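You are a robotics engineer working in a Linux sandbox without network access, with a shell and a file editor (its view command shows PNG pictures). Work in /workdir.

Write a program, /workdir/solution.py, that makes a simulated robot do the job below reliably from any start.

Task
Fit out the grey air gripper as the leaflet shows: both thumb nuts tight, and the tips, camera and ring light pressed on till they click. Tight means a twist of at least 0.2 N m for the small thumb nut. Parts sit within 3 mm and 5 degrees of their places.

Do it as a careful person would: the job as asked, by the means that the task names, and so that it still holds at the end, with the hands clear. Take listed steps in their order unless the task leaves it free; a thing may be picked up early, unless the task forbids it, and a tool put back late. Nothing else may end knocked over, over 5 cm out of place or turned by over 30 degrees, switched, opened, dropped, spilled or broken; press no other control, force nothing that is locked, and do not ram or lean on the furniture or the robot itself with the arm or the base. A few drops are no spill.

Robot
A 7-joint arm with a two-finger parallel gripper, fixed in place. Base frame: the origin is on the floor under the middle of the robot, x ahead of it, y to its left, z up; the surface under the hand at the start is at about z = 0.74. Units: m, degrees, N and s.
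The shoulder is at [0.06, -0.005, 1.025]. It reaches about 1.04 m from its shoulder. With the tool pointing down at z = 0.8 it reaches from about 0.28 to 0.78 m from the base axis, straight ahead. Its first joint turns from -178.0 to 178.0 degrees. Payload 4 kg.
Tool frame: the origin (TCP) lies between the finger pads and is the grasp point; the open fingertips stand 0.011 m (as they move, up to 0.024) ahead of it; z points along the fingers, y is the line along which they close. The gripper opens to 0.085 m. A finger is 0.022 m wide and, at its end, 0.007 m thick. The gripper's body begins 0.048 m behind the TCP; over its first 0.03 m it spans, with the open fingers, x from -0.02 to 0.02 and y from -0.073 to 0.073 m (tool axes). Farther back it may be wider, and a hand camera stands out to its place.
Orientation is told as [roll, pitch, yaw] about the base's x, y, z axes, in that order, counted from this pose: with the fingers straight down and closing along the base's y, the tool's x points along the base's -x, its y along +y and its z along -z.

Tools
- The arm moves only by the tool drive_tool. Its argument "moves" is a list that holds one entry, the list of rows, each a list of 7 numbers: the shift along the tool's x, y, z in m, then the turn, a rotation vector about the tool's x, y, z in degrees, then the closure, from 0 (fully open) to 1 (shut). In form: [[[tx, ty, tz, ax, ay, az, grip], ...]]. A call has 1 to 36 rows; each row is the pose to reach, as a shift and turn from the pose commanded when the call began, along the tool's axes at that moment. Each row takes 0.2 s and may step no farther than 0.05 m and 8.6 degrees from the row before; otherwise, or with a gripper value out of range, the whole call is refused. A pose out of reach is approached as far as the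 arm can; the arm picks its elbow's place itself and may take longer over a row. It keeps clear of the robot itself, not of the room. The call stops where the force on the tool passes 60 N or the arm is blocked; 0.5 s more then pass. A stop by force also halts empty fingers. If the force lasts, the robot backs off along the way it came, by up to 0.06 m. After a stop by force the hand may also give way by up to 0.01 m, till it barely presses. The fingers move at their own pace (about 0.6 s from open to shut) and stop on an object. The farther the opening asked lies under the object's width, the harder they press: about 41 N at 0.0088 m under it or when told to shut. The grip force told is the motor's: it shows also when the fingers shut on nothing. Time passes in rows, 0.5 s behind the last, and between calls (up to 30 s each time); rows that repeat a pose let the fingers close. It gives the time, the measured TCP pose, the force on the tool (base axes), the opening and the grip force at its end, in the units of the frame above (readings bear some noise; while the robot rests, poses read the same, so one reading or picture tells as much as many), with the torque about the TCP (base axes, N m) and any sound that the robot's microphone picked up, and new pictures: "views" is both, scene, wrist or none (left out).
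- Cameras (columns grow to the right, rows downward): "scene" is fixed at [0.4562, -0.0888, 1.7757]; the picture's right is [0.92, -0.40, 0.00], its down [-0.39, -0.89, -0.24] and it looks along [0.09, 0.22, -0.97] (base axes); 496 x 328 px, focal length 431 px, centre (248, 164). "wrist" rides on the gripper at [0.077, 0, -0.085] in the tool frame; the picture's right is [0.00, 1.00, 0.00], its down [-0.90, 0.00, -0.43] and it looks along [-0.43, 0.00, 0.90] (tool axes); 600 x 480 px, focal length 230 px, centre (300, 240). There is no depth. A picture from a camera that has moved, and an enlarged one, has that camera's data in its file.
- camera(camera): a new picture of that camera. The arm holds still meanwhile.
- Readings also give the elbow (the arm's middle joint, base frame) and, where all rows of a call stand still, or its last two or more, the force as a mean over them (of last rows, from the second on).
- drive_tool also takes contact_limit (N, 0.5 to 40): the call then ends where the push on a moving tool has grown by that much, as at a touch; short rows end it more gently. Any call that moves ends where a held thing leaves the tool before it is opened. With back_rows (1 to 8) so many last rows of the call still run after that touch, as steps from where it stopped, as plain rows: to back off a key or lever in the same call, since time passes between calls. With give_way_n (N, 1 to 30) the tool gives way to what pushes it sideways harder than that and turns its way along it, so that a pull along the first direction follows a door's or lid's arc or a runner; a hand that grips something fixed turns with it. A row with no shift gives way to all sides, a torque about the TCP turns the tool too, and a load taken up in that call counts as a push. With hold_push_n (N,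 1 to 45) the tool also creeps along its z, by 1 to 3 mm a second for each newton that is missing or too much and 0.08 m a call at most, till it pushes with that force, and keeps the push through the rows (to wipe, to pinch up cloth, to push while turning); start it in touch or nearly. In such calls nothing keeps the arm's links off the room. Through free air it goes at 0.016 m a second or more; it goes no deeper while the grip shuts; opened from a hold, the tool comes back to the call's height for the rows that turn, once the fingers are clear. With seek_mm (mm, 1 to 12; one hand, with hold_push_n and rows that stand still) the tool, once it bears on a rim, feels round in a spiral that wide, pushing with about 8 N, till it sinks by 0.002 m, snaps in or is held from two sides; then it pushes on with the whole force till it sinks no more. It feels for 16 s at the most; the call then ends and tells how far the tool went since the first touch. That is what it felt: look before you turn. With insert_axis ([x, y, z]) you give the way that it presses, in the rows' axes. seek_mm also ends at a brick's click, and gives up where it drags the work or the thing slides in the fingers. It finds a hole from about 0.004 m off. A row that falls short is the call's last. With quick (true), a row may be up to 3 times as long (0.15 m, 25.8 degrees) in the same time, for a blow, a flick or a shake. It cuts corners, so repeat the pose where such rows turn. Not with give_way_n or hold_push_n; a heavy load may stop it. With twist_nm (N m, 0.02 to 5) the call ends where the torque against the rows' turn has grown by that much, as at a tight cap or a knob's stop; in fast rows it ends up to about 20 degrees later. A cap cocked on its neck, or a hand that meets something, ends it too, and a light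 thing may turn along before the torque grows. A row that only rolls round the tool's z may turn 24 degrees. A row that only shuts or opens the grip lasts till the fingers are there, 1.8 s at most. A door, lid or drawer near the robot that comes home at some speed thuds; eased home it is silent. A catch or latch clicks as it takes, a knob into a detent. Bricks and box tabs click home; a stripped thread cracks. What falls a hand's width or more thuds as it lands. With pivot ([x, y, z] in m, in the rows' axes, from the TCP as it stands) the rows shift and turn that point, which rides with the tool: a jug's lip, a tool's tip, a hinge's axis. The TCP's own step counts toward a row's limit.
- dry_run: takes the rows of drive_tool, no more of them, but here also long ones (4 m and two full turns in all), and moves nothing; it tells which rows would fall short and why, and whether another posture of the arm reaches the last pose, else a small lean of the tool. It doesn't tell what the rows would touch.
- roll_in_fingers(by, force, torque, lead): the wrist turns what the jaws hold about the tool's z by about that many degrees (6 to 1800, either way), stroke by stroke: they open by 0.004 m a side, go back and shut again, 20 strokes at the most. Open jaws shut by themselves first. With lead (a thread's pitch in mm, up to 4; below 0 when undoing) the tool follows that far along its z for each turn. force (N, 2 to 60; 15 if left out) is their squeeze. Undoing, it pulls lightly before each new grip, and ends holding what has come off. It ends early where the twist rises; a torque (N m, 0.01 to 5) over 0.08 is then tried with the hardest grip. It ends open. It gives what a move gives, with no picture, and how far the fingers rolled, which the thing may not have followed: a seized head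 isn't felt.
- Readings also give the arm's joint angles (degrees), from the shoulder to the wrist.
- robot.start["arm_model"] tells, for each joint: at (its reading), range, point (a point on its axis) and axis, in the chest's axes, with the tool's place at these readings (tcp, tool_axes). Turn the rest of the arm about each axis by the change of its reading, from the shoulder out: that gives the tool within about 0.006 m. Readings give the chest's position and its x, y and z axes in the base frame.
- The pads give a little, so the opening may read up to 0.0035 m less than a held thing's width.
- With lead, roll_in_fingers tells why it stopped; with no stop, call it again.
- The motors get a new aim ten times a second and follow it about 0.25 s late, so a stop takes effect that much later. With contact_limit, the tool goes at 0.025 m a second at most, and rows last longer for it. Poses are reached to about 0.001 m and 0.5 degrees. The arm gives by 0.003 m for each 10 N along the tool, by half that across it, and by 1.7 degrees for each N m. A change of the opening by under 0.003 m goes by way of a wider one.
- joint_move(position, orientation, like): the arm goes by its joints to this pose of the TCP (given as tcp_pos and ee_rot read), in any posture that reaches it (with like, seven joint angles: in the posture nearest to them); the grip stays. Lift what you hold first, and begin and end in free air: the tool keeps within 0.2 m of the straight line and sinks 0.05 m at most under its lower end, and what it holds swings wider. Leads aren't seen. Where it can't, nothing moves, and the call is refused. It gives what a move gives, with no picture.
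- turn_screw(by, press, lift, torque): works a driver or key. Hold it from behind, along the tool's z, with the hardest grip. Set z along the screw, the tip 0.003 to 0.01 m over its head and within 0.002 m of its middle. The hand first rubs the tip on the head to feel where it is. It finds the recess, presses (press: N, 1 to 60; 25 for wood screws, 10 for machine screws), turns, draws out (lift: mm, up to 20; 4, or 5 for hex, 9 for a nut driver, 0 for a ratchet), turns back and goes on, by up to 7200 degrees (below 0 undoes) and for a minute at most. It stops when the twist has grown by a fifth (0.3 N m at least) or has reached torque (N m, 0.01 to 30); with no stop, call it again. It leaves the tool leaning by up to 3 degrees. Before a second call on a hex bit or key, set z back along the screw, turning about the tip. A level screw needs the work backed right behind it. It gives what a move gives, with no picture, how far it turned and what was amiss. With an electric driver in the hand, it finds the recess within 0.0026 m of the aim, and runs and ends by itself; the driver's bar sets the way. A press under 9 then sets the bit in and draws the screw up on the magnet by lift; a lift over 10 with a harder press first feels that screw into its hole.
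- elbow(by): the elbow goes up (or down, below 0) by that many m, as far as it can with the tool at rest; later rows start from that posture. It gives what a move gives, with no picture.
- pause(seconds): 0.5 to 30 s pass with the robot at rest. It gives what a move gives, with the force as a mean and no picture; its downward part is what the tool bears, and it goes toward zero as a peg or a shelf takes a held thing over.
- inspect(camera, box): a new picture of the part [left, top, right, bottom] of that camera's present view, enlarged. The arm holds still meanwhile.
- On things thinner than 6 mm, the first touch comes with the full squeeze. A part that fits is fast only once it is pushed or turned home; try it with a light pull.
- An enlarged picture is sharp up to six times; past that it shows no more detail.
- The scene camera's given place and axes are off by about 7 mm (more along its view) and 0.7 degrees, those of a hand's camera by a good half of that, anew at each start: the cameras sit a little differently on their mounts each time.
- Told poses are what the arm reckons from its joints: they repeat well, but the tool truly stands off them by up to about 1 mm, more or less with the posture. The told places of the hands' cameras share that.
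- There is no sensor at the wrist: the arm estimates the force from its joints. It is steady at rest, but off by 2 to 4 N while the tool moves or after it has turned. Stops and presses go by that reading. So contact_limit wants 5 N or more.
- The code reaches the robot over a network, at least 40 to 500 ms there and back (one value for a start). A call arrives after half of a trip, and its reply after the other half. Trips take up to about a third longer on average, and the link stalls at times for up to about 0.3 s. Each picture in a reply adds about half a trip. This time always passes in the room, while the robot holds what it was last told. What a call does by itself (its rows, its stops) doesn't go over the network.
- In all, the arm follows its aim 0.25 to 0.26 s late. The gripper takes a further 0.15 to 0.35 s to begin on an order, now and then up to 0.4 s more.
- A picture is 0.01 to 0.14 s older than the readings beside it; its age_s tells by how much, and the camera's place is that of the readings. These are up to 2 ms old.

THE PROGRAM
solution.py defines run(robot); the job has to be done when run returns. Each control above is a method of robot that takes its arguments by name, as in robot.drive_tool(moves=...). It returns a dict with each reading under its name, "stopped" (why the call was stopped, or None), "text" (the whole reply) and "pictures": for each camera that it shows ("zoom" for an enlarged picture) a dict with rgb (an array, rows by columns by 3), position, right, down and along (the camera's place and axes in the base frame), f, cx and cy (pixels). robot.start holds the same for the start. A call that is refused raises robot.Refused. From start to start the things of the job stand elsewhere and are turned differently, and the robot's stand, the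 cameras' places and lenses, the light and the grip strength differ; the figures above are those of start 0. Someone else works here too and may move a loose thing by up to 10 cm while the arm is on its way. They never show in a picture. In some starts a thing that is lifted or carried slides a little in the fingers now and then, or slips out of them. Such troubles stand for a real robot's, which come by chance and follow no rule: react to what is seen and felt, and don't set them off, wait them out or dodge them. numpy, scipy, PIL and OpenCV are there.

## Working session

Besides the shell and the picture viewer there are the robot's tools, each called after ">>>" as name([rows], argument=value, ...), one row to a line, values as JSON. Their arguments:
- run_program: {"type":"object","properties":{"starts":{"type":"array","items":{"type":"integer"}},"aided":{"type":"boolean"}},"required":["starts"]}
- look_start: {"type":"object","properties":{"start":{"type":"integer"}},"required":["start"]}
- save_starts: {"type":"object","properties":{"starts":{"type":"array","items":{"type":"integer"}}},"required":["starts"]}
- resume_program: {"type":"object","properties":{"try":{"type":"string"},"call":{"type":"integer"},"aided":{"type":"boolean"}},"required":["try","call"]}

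Start 0 reads:
time: 0.0
tcp_pos: [0.3839, 0.1682, 1.0951]
ee_rot: [0.0, 0.0, 0.0]
force: [0.0, 0.0, 0.0]
ft_torque: [0.0, 0.0, 0.0]
grip_width: 0.0852
gripper_force: 0.1
joint angles: [-3.6, 9.9, -37.0, 88.7, 6.0, 83.4, 146.3]
elbow: [0.1281, -0.0111, 1.44]
chest position: [0.0001, 0.0001, 1.0248]
chest axes: [[1.0, 0.0004, 0.0], [-0.0004, 1.0, 0.0], [0.0, 0.0, 1.0]]
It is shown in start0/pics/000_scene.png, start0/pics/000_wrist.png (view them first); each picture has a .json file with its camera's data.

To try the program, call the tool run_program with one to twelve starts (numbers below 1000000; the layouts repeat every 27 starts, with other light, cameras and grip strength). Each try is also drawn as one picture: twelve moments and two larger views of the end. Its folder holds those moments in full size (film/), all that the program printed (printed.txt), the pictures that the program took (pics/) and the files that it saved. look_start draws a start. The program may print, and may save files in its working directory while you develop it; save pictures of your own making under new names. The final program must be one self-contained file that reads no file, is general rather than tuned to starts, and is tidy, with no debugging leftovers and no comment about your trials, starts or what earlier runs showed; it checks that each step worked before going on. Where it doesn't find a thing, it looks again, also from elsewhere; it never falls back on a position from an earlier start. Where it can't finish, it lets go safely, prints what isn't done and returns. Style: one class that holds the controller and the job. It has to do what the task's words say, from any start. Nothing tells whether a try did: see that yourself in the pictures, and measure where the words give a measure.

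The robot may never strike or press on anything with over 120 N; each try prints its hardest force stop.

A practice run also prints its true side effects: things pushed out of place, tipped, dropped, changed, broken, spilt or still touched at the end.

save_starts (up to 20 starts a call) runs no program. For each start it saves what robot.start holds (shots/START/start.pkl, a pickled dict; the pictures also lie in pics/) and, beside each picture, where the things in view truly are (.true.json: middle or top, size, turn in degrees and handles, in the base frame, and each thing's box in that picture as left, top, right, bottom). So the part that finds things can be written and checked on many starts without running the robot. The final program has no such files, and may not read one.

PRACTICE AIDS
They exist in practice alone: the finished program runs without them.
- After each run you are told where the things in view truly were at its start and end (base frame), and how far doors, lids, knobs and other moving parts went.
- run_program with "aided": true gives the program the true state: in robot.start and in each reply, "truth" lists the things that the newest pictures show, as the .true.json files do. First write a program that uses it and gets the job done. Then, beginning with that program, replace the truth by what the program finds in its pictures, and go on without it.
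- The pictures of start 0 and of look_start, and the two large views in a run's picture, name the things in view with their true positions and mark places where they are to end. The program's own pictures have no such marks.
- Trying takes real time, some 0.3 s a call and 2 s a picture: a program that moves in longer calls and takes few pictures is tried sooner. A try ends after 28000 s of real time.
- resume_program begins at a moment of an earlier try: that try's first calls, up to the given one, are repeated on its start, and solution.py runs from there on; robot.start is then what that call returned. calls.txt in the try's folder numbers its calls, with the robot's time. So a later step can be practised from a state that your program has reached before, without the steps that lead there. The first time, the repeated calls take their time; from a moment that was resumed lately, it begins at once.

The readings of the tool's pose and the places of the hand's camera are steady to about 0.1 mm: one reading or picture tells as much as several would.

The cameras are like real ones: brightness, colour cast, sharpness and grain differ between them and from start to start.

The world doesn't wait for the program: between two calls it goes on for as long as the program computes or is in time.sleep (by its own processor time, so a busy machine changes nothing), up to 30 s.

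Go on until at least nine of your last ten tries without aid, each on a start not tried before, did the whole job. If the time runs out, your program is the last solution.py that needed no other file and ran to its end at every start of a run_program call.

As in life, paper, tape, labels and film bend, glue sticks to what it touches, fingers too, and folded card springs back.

```bash
cd /workdir; ls -laR . | head -50; cat start0/pics/*.json
```

```text
.:
total 16
drwxr-xr-x  4 agent agent 4096 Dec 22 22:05 .
drwxr-xr-x 22 root  root  4096 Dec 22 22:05 ..
drwxr-xr-x  2 agent agent 4096 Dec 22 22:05 pics
drwxr-xr-x  3 agent agent 4096 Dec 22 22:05 start0

./pics:
total 8
drwxr-xr-x 2 agent agent 4096 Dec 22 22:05 .
drwxr-xr-x 4 agent agent 4096 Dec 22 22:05 ..

./start0:
total 12
drwxr-xr-x 3 agent agent 4096 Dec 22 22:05 .
drwxr-xr-x 4 agent agent 4096 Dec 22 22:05 ..
drwxr-xr-x 2 agent agent 4096 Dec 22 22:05 pics

./start0/pics:
total 600
drwxr-xr-x 2 agent agent   4096 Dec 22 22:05 .
drwxr-xr-x 3 agent agent   4096 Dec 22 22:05 ..
-rw-r--r-- 1 agent agent    198 Jan  1  1970 000_scene.json
-rw-r--r-- 1 agent agent 266523 Jan  1  1970 000_scene.png
-rw-r--r-- 1 agent agent    196 Jan  1  1970 000_wrist.json
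-rw-r--r-- 1 agent agent 325813 Jan  1  1970 000_wrist.png
{"position": [0.4562, -0.0888, 1.7757], "right": [0.9162, -0.4008, 0.0], "down": [-0.3894, -0.8901, -0.2368], "along": [0.0949, 0.2169, -0.9716], "f": 431.3, "cx": 248.0, "cy": 164.0, "age_s": 0.02}{"position": [0.3066, 0.1698, 1.1791], "right": [-0.0016, 1.0, -0.0003], "down": [0.9029, 0.0017, 0.4298], "along": [0.4298, 0.0004, -0.9029], "f": 229.9, "cx": 300.0, "cy": 240.0, "age_s": 0.034}
```

View /workdir/start0/pics/000_scene.png

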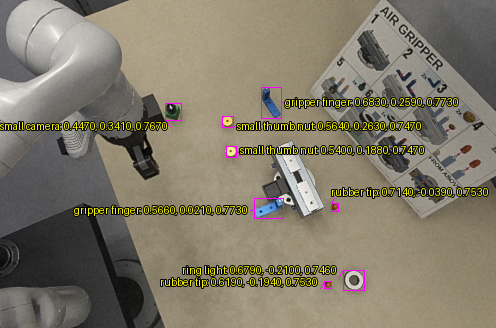

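View /workdir/start0/pics/000_wrist.png

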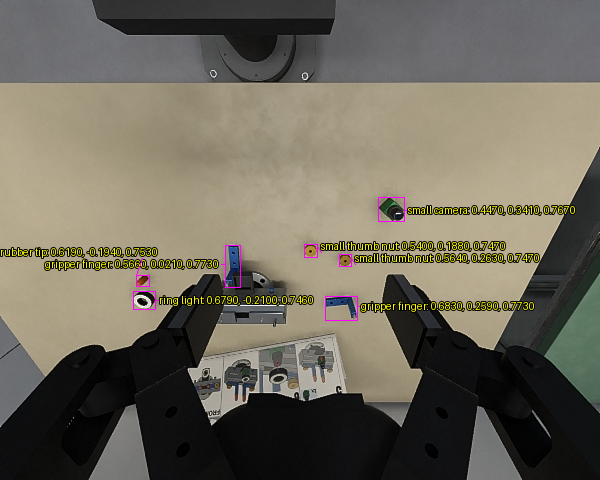

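>>> save_starts(starts=[0,1,2,3,4,5,6,7,8,9,10,11,12,13,14,15,16,17,18,19])

```text
shots/0: start.pkl, pics/000_scene.true.json, pics/000_wrist.true.json
shots/1: start.pkl, pics/000_scene.true.json, pics/000_wrist.true.json
shots/2: start.pkl, pics/000_scene.true.json, pics/000_wrist.true.json
shots/3: start.pkl, pics/000_scene.true.json, pics/000_wrist.true.json
shots/4: start.pkl, pics/000_scene.true.json, pics/000_wrist.true.json
shots/5: start.pkl, pics/000_scene.true.json, pics/000_wrist.true.json
shots/6: start.pkl, pics/000_scene.true.json, pics/000_wrist.true.json
shots/7: start.pkl, pics/000_scene.true.json, pics/000_wrist.true.json
shots/8: start.pkl, pics/000_scene.true.json, pics/000_wrist.true.json
shots/9: start.pkl, pics/000_scene.true.json, pics/000_wrist.true.json
shots/10: start.pkl, pics/000_scene.true.json, pics/000_wrist.true.json
shots/11: start.pkl, pics/000_scene.true.json, pics/000_wrist.true.json
shots/12: start.pkl, pics/000_scene.true.json, pics/000_wrist.true.json
shots/13: start.pkl, pics/000_scene.true.json, pics/000_wrist.true.json
shots/14: start.pkl, pics/000_scene.true.json, pics/000_wrist.true.json
shots/15: start.pkl, pics/000_scene.true.json, pics/000_wrist.true.json
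shots/16: start.pkl, pics/000_scene.true.json, pics/000_wrist.true.json
shots/17: start.pkl, pics/000_scene.true.json, pics/000_wrist.true.json
shots/18: start.pkl, pics/000_scene.true.json, pics/000_wrist.true.json
shots/19: start.pkl, pics/000_scene.true.json, pics/000_wrist.true.json
```

```bash
cd /workdir; ls -R shots | head -30; cat shots/0/pics/*.true.json; nproc; free -g; python3 -c "import cv2,scipy,numpy;print(cv2.__version__,scipy.__version__,numpy.__version__)"; pip list 2>/dev/null
```

```text
shots:
0
1
10
11
12
13
14
15
16
17
18
19
2
3
4
5
6
7
8
9

shots/0:
pics
start.pkl

shots/0/pics:
000_scene.json
000_scene.png
000_scene.true.json
{"time_s": 0.0, "things": [{"name": "gripper finger", "centre": [0.683, 0.259, 0.773], "size": [0.064, 0.02, 0.066], "yaw": -82.0, "tilt": 0, "foot_top_z": [0.74, 0.806], "box": [261, 87, 281, 118]}, {"name": "gripper finger", "centre": [0.566, 0.021, 0.773], "size": [0.064, 0.02, 0.066], "yaw": 177.0, "tilt": 0, "foot_top_z": [0.74, 0.806], "box": [254, 198, 283, 218]}, {"name": "small thumb nut", "centre": [0.564, 0.263, 0.747], "size": [0.026, 0.026, 0.015], "yaw": -162.0, "tilt": 0, "foot_top_z": [0.74, 0.755], "box": [222, 116, 233, 127]}, {"name": "rubber tip", "centre": [0.714, -0.039, 0.753], "size": [0.015, 0.015, 0.026], "yaw": -61.0, "tilt": 0, "foot_top_z": [0.74, 0.766], "box": [331, 203, 338, 211]}, {"name": "small thumb nut", "centre": [0.54, 0.188, 0.747], "size": [0.026, 0.026, 0.015], "yaw": -49.0, "tilt": 0, "foot_top_z": [0.74, 0.755], "box": [226, 146, 236, 157]}, {"name": "rubber tip", "centre": [0.619, -0.194, 0.753], "size": [0.015, 0.015, 0.026], "yaw": 126.0, "tilt": 0, "foot_top_z": [0.74, 0.766], "box": [324, 281, 331, 288]}, {"name": "small camera", "centre": [0.447, 0.341, 0.767], "size": [0.029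, 0.029, 0.055], "yaw": 51.0, "tilt": 0, "foot_top_z": [0.74, 0.795], "box": [165, 103, 181, 120]}, {"name": "ring light", "centre": [0.679, -0.21, 0.746], "size": [0.044, 0.044, 0.013], "yaw": 17.0, "tilt": 0, "foot_top_z": [0.74, 0.753], "box": [343, 270, 364, 290]}]}{"time_s": 0.0, "things": [{"name": "gripper finger", "centre": [0.683, 0.259, 0.773], "size": [0.064, 0.02, 0.066], "yaw": -82.0, "tilt": 0, "foot_top_z": [0.74, 0.806], "box": [325, 296, 357, 320]}, {"name": "gripper finger", "centre": [0.566, 0.021, 0.773], "size": [0.064, 0.02, 0.066], "yaw": 177.0, "tilt": 0, "foot_top_z": [0.74, 0.806], "box": [225, 245, 240, 287]}, {"name": "small thumb nut", "centre": [0.564, 0.263, 0.747], "size": [0.026, 0.026, 0.015], "yaw": -162.0, "tilt": 0, "foot_top_z": [0.74, 0.755], "box": [339, 254, 351, 266]}, {"name": "rubber tip", "centre": [0.714, -0.039, 0.753], "size": [0.015, 0.015, 0.026], "yaw": -61.0, "tilt": 0, "foot_top_z": [0.74, 0.766]}, {"name": "small thumb nut", "centre": [0.54, 0.188, 0.747], "size": [0.026, 0.026, 0.015], "yaw": -49.0, "tilt": 0, "foot_top_z": [0.74, 0.755], "box": [304, 244, 317, 257]}, {"name": "rubber tip", "centre": [0.619, -0.194, 0.753], "size": [0.015, 0.015, 0.026], "yaw": 126.0, "tilt": 0, "foot_top_z": [0.74, 0.766], "box": [136, 275, 149, 286]}, {"name": "small camera", "centre": [0.447, 0.341, 0.767], "size": [0.029, 0.029, 0.055], "yaw": 51.0, "tilt": 0, "foot_top_z": [0.74, 0.795], "box": [378, 197, 404, 221]}, {"name": "ring light", "centre": [0.679, -0.21, 0.746], "size": [0.044, 0.044, 0.013], "yaw": 17.0, "tilt": 0, "foot_top_z": [0.74, 0.753], "box": [133, 291, 155, 309]}]}2
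               total        used        free      shared  buff/cache   available
Mem:               3           0           3           0           0           3
Swap:              0           0           0
4.12.0 1.16.1 2.3.5
```

```bash
cd /workdir; python3 -c "
import pickle
d=pickle.load(open('shots/0/start.pkl','rb'))
for k,v in d.items():
    if k!='pictures': print(k,v)
    else:
        for c,p in v.items(): print(c,{a:(b if a!='rgb' else b.shape) for a,b in p.items()})
"
cat > solution.py <<'E'
import numpy as np
from PIL import Image
def run(robot):
    print(robot.start.get('truth'))
    for i,b in enumerate([[300,0,496,220],[340,0,440,70],[310,40,410,110],[390,30,490,100],[350,80,450,150],[410,90,496,160],[380,140,480,220],[245,135,345,225]]):
        r=robot.inspect(camera='scene',box=b)
        print(r['text'])
        p=r['pictures']['zoom']
        print({a:(b if a!='rgb' else b.shape) for a,b in p.items()})
E
python3 -c "
from PIL import Image
W=Image.new('RGB',(496*4,328*5))
for i in range(20):
    W.paste(Image.open(f'shots/{i}/pics/000_scene.png'),(496*(i%4),328*(i//4)))
W.save('m.png')"
```

```text
stopped None
text time: 0.0
tcp_pos: [0.3839, 0.1682, 1.0951]
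ee_rot: [0.0, 0.0, 0.0]
force: [0.0, 0.0, 0.0]
ft_torque: [0.0, 0.0, 0.0]
grip_width: 0.0852
gripper_force: 0.1
joint angles: [-3.6, 9.9, -37.0, 88.7, 6.0, 83.4, 146.3]
elbow: [0.1281, -0.0111, 1.44]
chest position: [0.0001, 0.0001, 1.0248]
chest axes: [[1.0, 0.0004, 0.0], [-0.0004, 1.0, 0.0], [0.0, 0.0, 1.0]]
time 0.0
tcp_pos [0.3839, 0.1682, 1.0951]
ee_rot [0.0, 0.0, 0.0]
force [0.0, 0.0, 0.0]
ft_torque [0.0, 0.0, 0.0]
grip_width 0.0852
gripper_force 0.1
joint angles [-3.6, 9.9, -37.0, 88.7, 6.0, 83.4, 146.3]
elbow [0.1281, -0.0111, 1.44]
chest position [0.0001, 0.0001, 1.0248]
chest axes [[1.0, 0.0004, 0.0], [-0.0004, 1.0, 0.0], [0.0, 0.0, 1.0]]
scene {'position': array([ 0.4562, -0.0888,  1.7757]), 'right': array([ 0.9162, -0.4008,  0.    ]), 'down': array([-0.3894, -0.8901, -0.2368]), 'along': array([ 0.0949,  0.2169, -0.9716]), 'f': 431.3, 'cx': 248.0, 'cy': 164.0, 'age_s': 0.02, 'rgb': (328, 496, 3)}
wrist {'position': array([0.3066, 0.1698, 1.1791]), 'right': array([-1.6e-03,  1.0e+00, -3.0e-04]), 'down': array([0.9029, 0.0017, 0.4298]), 'along': array([ 4.298e-01,  4.000e-04, -9.029e-01]), 'f': 229.9, 'cx': 300.0, 'cy': 240.0, 'age_s': 0.034, 'rgb': (480, 600, 3)}
arm_model {'at': [-3.58, 9.87, -37.01, 88.69, 5.96, 83.44, 146.32], 'range': [[-175.0, 175.0], [-126.0, 126.0], [-175.0, 175.0], [2.0, 145.0], [-175.0, 175.0], [-117.0, 117.0], [-175.0, 175.0]], 'point': [[0.06, 0.0, -0.1284], [0.0597, -0.0054, 0.0], [0.0953, -0.014, 0.2073], [0.1278, -0.0109, 0.4152], [0.2966, 0.1093, 0.392], [0.384, 0.1679, 0.3799], [0.3839, 0.168, 0.2124]], 'axis': [[0.0, 0.0, 1.0], [0.0625, 0.998, 0.0], [-0.1711, 0.0107, -0.9852], [-0.5421, 0.834, 0.1032], [-0.8264, -0.5513, 0.1143], [-0.5549, 0.8319, 0.0], [0.0001, 0.0001, 1.0]], 'slides': [False, False, False, False, False, False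, False], 'tcp': [0.3839, 0.168, 0.0704], 'tool_axes': [[-1.0, -0.0004, 0.0001], [-0.0004, 1.0, -0.0001], [-0.0001, -0.0001, -1.0]]}
```

>>> run_program(starts=[0], aided=true)

```text
start 0: the program ran to its end; ended at 1 s after 8 calls; force stops 0; side effects: none; picture: runs/002_start0/film.png
truly, at the start (base frame, m): gripper finger middle [0.683, 0.259, 0.773], turned -82.0 degrees; gripper finger middle [0.566, 0.021, 0.773], turned 177.0 degrees; small thumb nut middle [0.564, 0.263, 0.747], turned -162.0 degrees; rubber tip middle [0.714, -0.039, 0.753], turned -61.0 degrees; small thumb nut middle [0.54, 0.188, 0.747], turned -49.0 degrees; rubber tip middle [0.619, -0.194, 0.753], turned 126.0 degrees; small camera middle [0.447, 0.341, 0.767], turned 51.0 degrees; ring light middle [0.679, -0.21, 0.746], turned 17.0 degrees
truly, at the end (base frame, m): gripper finger middle [0.683, 0.259, 0.773], turned -82.0 degrees; gripper finger middle [0.566, 0.021, 0.773], turned 177.0 degrees; small thumb nut middle [0.564, 0.263, 0.747], turned -162.0 degrees; rubber tip middle [0.714, -0.039, 0.753], turned -61.0 degrees; small thumb nut middle [0.54, 0.188, 0.747], turned -49.0 degrees; rubber tip middle [0.619, -0.194, 0.753], turned 126.0 degrees; small camera middle [0.447, 0.341, 0.767], turned 51.0 degrees; ring light middle [0.679, -0.21, 0.746], turned 17.0 degrees
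: 17.0, 'tilt': 0, 'foot_top_z': [0.74, 0.753]}]
1.49 times; it has an f, cx and cy of its own
{'position': array([ 0.4562, -0.0888,  1.7757]), 'right': array([ 0.9162, -0.4008,  0.    ]), 'down': array([-0.3894, -0.8901, -0.2368]), 'along': array([ 0.0949,  0.2169, -0.9716]), 'f': 643.1, 'cx': 126.3, 'cy': 244.5, 'age_s': 0.026, 'rgb': (328, 496, 3)}
4.69 times; it has an f, cx and cy of its own
{'position': array([ 0.4562, -0.0888,  1.7757]), 'right': array([ 0.9162, -0.4008,  0.    ]), 'down': array([-0.3894, -0.8901, -0.2368]), 'along': array([ 0.0949,  0.2169, -0.9716]), 'f': 2021.1, 'cx': -417.4, 'cy': 768.5, 'age_s': 0.026, 'rgb': (328, 496, 3)}
4.69 times; it has an f, cx and cy of its own
{'position': array([ 0.4562, -0.0888,  1.7757]), 'right': array([ 0.9162, -0.4008,  0.    ]), 'down': array([-0.3894, -0.8901, -0.2368]), 'along': array([ 0.0949,  0.2169, -0.9716]), 'f': 2021.1, 'cx': -276.8, 'cy': 581.0, 'age_s': 0.049, 'rgb': (328, 496, 3)}
4.69 times; it has an f, cx and cy of its own
{'position': array([ 0.4562, -0.0888,  1.7757]), 'right': array([ 0.9162, -0.4008,  0.    ]), 'down': array([-0.3894, -0.8901, -0.2368]), 'along': array([ 0.0949,  0.2169, -0.9716]), 'f': 2021.1, 'cx': -651.7, 'cy': 627.9, 'age_s': 0.049, 'rgb': (328, 496, 3)}
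4.69 times; it has an f, cx and cy of its own
{'position': array([ 0.4562, -0.0888,  1.7757]), 'right': array([ 0.9162, -0.4008,  0.    ]), 'down': array([-0.3894, -0.8901, -0.2368]), 'along': array([ 0.0949,  0.2169, -0.9716]), 'f': 2021.1, 'cx': -464.2, 'cy': 393.6, 'age_s': 0.048, 'rgb': (328, 496, 3)}
4.69 times; it has an f, cx and cy of its own
{'position': array([ 0.4562, -0.0888,  1.7757]), 'right': array([ 0.9162, -0.4008,  0.    ]), 'down': array([-0.3894, -0.8901, -0.2368]), 'along': array([ 0.0949,  0.2169, -0.9716]), 'f': 2021.1, 'cx': -666.1, 'cy': 346.7, 'age_s': 0.038, 'rgb': (328, 496, 3)}
4.10 times; it has an f, cx and cy of its own
{'position': array([ 0.4562, -0.0888,  1.7757]), 'right': array([ 0.9162, -0.4008,  0.    ]), 'down': array([-0.3894, -0.8901, -0.2368]), 'along': array([ 0.0949,  0.2169, -0.9716]), 'f': 1768.4, 'cx': -498.2, 'cy': 98.4, 'age_s': 0.038, 'rgb': (328, 496, 3)}
3.64 times; it has an f, cx and cy of its own
{'position': array([ 0.4562, -0.0888,  1.7757]), 'right': array([ 0.9162, -0.4008,  0.    ]), 'down': array([-0.3894, -0.8901, -0.2368]), 'along': array([ 0.0949,  0.2169, -0.9716]), 'f': 1572.0, 'cx': 76.7, 'cy': 105.7, 'age_s': 0.037, 'rgb': (328, 496, 3)}
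```

View /workdir/m.png

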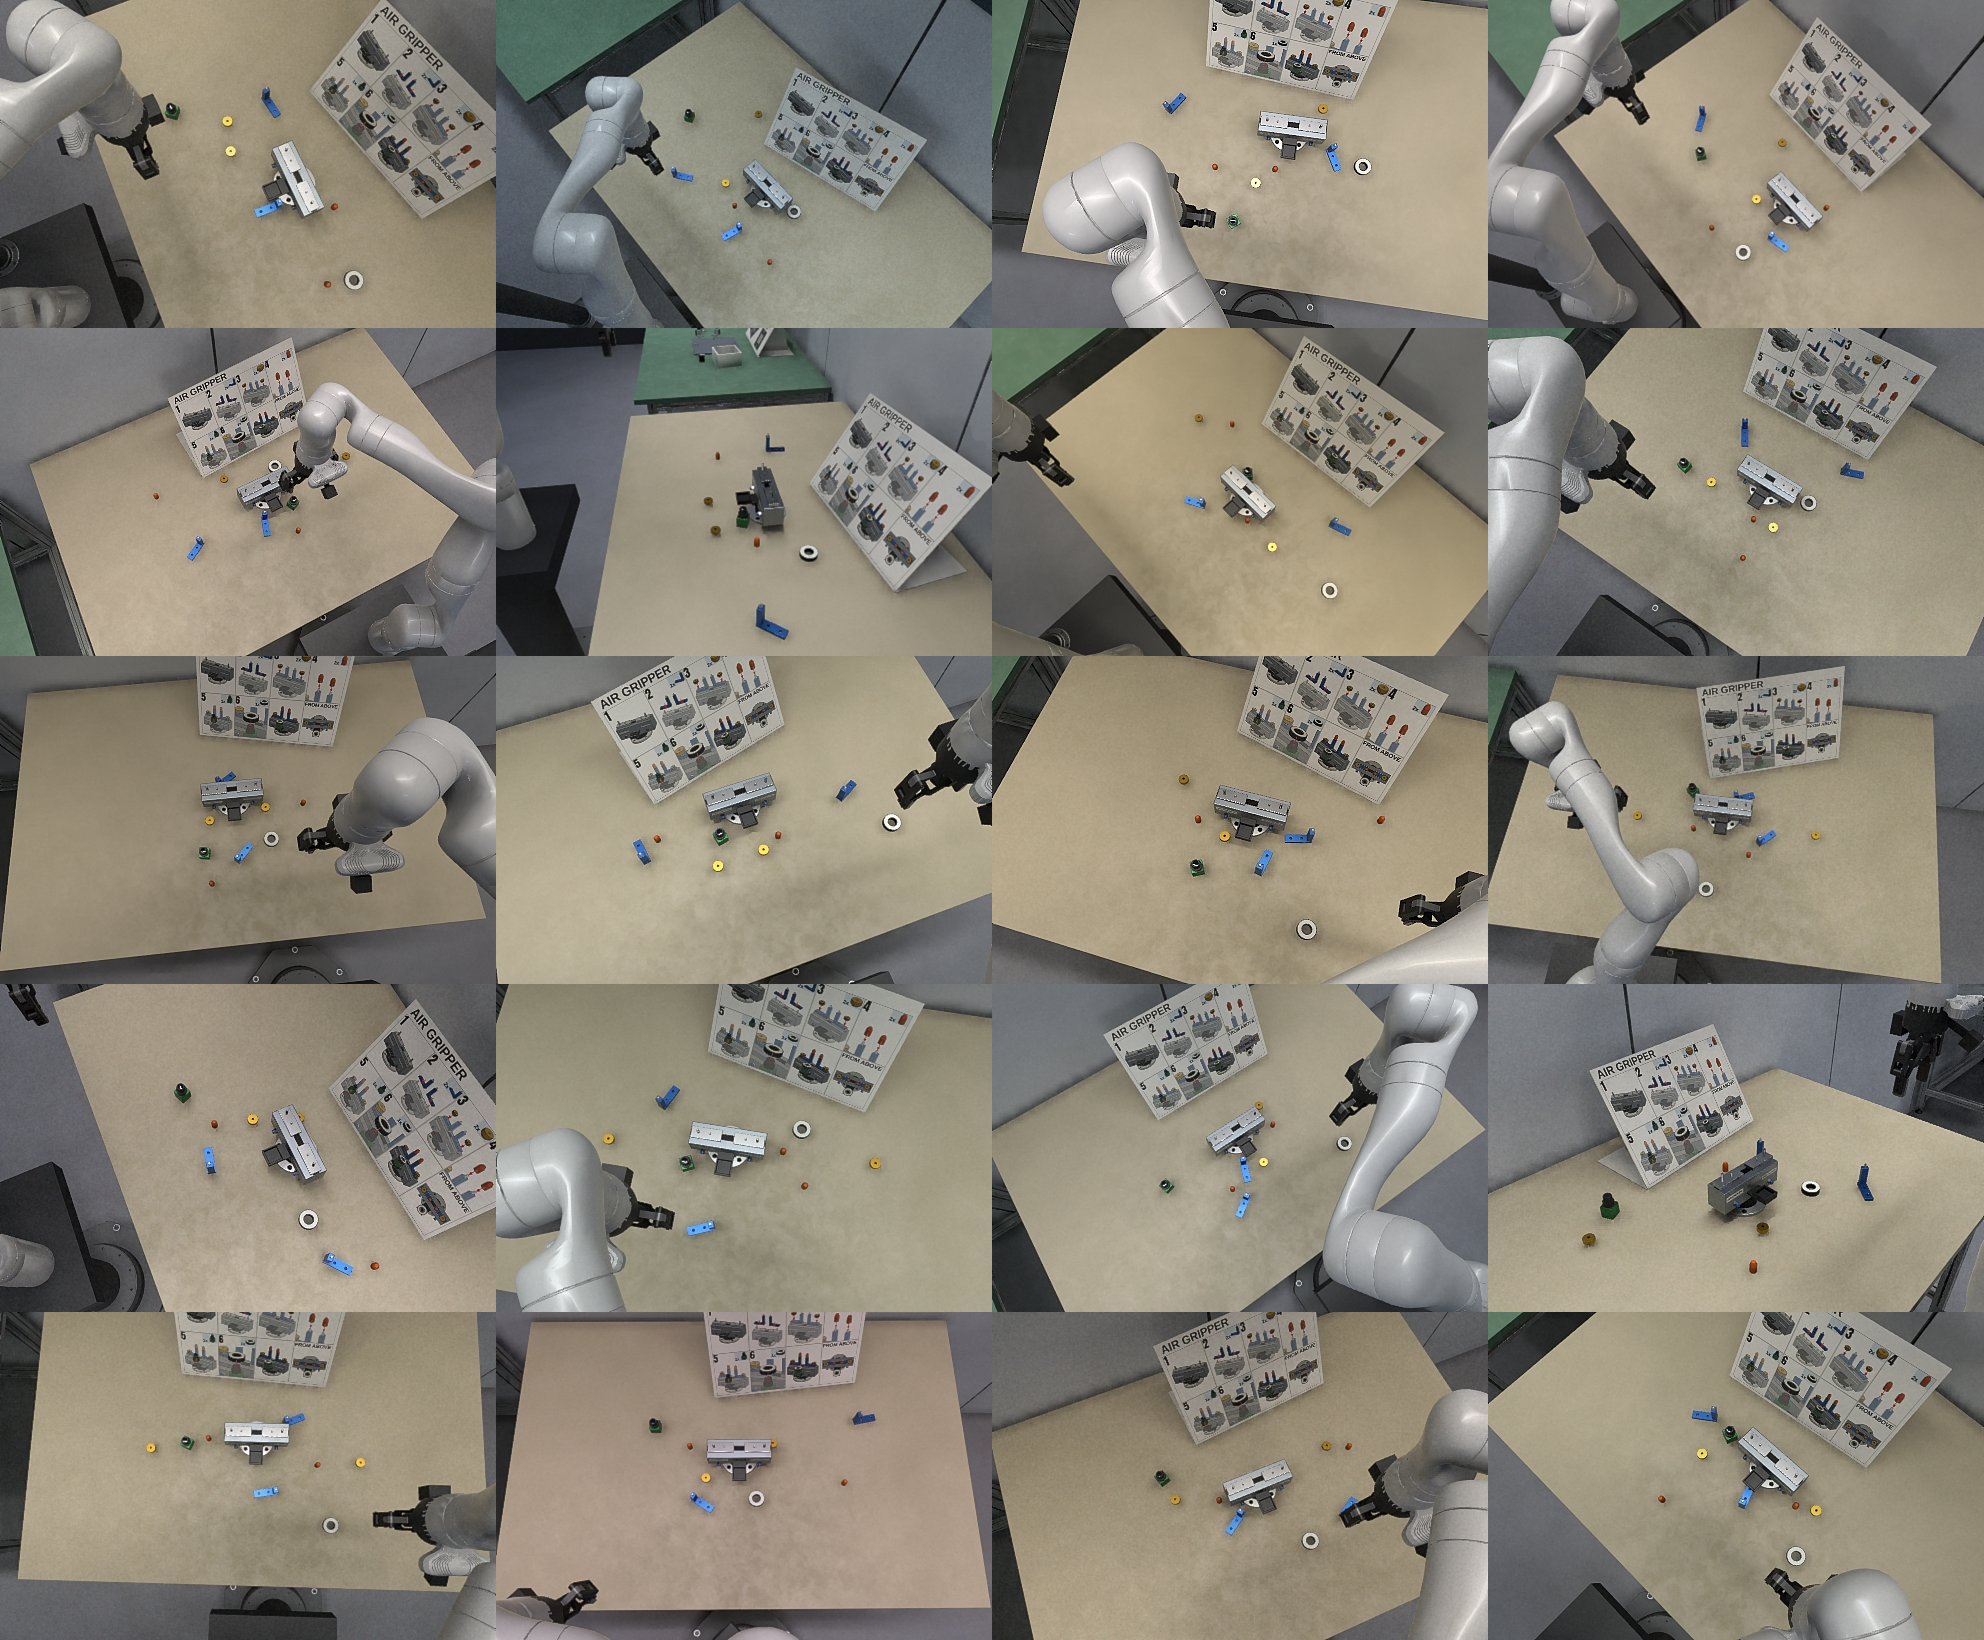

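```bash
cd /workdir; ls -R runs/002_start0; cat runs/002_start0/calls.txt; head -c 3000 runs/002_start0/printed.txt
cat > mont.py <<'E'
import sys
from PIL import Image
def mont(fs,out,cols=3,scale=1):
    ims=[Image.open(f).convert('RGB') if isinstance(f,str) else f for f in fs]
    ims=[i.resize((int(i.width*scale),int(i.height*scale)),Image.LANCZOS) for i in ims]
    w=max(i.width for i in ims);h=max(i.height for i in ims)
    W=Image.new('RGB',(w*cols,h*((len(ims)+cols-1)//cols)))
    for k,i in enumerate(ims): W.paste(i,(w*(k%cols),h*(k//cols)))
    W.save(out)
if __name__=='__main__':
    mont(sys.argv[4:],sys.argv[1],int(sys.argv[2]),float(sys.argv[3]))
E
python3 mont.py m.png 3 1.3 runs/002_start0/pics/*zoom*.png
```

```text
runs/002_start0:
calls.txt
film
film.png
pics
printed.txt
solution.py

runs/002_start0/film:
00_0s.png
01_0s.png
02_0s.png
03_0s.png
04_0s.png
05_0s.png
06_1s.png
07_1s.png
08_1s.png
09_1s.png
10_1s.png
11_1s.png

runs/002_start0/pics:
000_scene.json
000_scene.png
000_wrist.json
000_wrist.png
001_zoom.json
001_zoom.png
002_zoom.json
002_zoom.png
003_zoom.json
003_zoom.png
004_zoom.json
004_zoom.png
005_zoom.json
005_zoom.png
006_zoom.json
006_zoom.png
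007_zoom.json
007_zoom.png
008_zoom.json
008_zoom.png
1 0.0 s inspect
2 0.1 s inspect
3 0.2 s inspect
4 0.3 s inspect
5 0.4 s inspect
6 0.5 s inspect
7 0.6 s inspect
8 0.7 s inspect
[{'name': 'gripper finger', 'centre': [0.683, 0.259, 0.773], 'size': [0.064, 0.02, 0.066], 'yaw': -82.0, 'tilt': 0, 'foot_top_z': [0.74, 0.806]}, {'name': 'gripper finger', 'centre': [0.566, 0.021, 0.773], 'size': [0.064, 0.02, 0.066], 'yaw': 177.0, 'tilt': 0, 'foot_top_z': [0.74, 0.806]}, {'name': 'small thumb nut', 'centre': [0.564, 0.263, 0.747], 'size': [0.026, 0.026, 0.015], 'yaw': -162.0, 'tilt': 0, 'foot_top_z': [0.74, 0.755]}, {'name': 'rubber tip', 'centre': [0.714, -0.039, 0.753], 'size': [0.015, 0.015, 0.026], 'yaw': -61.0, 'tilt': 0, 'foot_top_z': [0.74, 0.766]}, {'name': 'small thumb nut', 'centre': [0.54, 0.188, 0.747], 'size': [0.026, 0.026, 0.015], 'yaw': -49.0, 'tilt': 0, 'foot_top_z': [0.74, 0.755]}, {'name': 'rubber tip', 'centre': [0.619, -0.194, 0.753], 'size': [0.015, 0.015, 0.026], 'yaw': 126.0, 'tilt': 0, 'foot_top_z': [0.74, 0.766]}, {'name': 'small camera', 'centre': [0.447, 0.341, 0.767], 'size': [0.029, 0.029, 0.055], 'yaw': 51.0, 'tilt': 0, 'foot_top_z': [0.74, 0.795]}, {'name': 'ring light', 'centre': [0.679, -0.21, 0.746], 'size': [0.044, 0.044, 0.013], 'yaw': 17.0, 'tilt': 0, 'foot_top_z': [0.74, 0.753]}]
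1.49 times; it has an f, cx and cy of its own
{'position': array([ 0.4562, -0.0888,  1.7757]), 'right': array([ 0.9162, -0.4008,  0.    ]), 'down': array([-0.3894, -0.8901, -0.2368]), 'along': array([ 0.0949,  0.2169, -0.9716]), 'f': 643.1, 'cx': 126.3, 'cy': 244.5, 'age_s': 0.026, 'rgb': (328, 496, 3)}
4.69 times; it has an f, cx and cy of its own
{'position': array([ 0.4562, -0.0888,  1.7757]), 'right': array([ 0.9162, -0.4008,  0.    ]), 'down': array([-0.3894, -0.8901, -0.2368]), 'along': array([ 0.0949,  0.2169, -0.9716]), 'f': 2021.1, 'cx': -417.4, 'cy': 768.5, 'age_s': 0.026, 'rgb': (328, 496, 3)}
4.69 times; it has an f, cx and cy of its own
{'position': array([ 0.4562, -0.0888,  1.7757]), 'right': array([ 0.9162, -0.4008,  0.    ]), 'down': array([-0.3894, -0.8901, -0.2368]), 'along': array([ 0.0949,  0.2169, -0.9716]), 'f': 2021.1, 'cx': -276.8, 'cy': 581.0, 'age_s': 0.049, 'rgb': (328, 496, 3)}
4.69 times; it has an f, cx and cy of its own
{'position': array([ 0.4562, -0.0888,  1.7757]), 'right': array([ 0.9162, -0.4008,  0.    ]), 'down': array([-0.3894, -0.8901, -0.2368]), 'along': array([ 0.0949,  0.2169, -0.9716]), 'f': 2021.1, 'cx': -651.7, 'cy': 627.9, 'age_s': 0.049, 'rgb': (328, 496, 3)}
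4.69 times; it has an f, cx and cy of its own
{'position': array([ 0.4562, -0.0888,  1.7757]), 'right': array([ 0.9162, -0.4008,  0.    ]), 'down': array([-0.3894, -0.8901, -0.2368]), 'along': array([ 0.0949,  0.2169, -0.9716]), 'f': 2021.1, 'cx': -464.2, 'cy': 393.6, 'age_s': 0.048, 'rgb': (328, 496, 3)}
4.69 times; it has an f, cx and cy of its own
{'position': array([ 0.4562, -0.0888,  1.7757]), 'right': array([ 0.9162, -0.4008,  0.    ]), 'down': array([-0.3894, -0.8901, -0.2368]), 'along': array([ 0.0949,  0.2169, -0.9716]), 'f': 2021.1, 'cx': -666.1, 'cy': 346.7, 'age_s': 0.038, 'rgb': (328, 496, 3)}
4.10 
```

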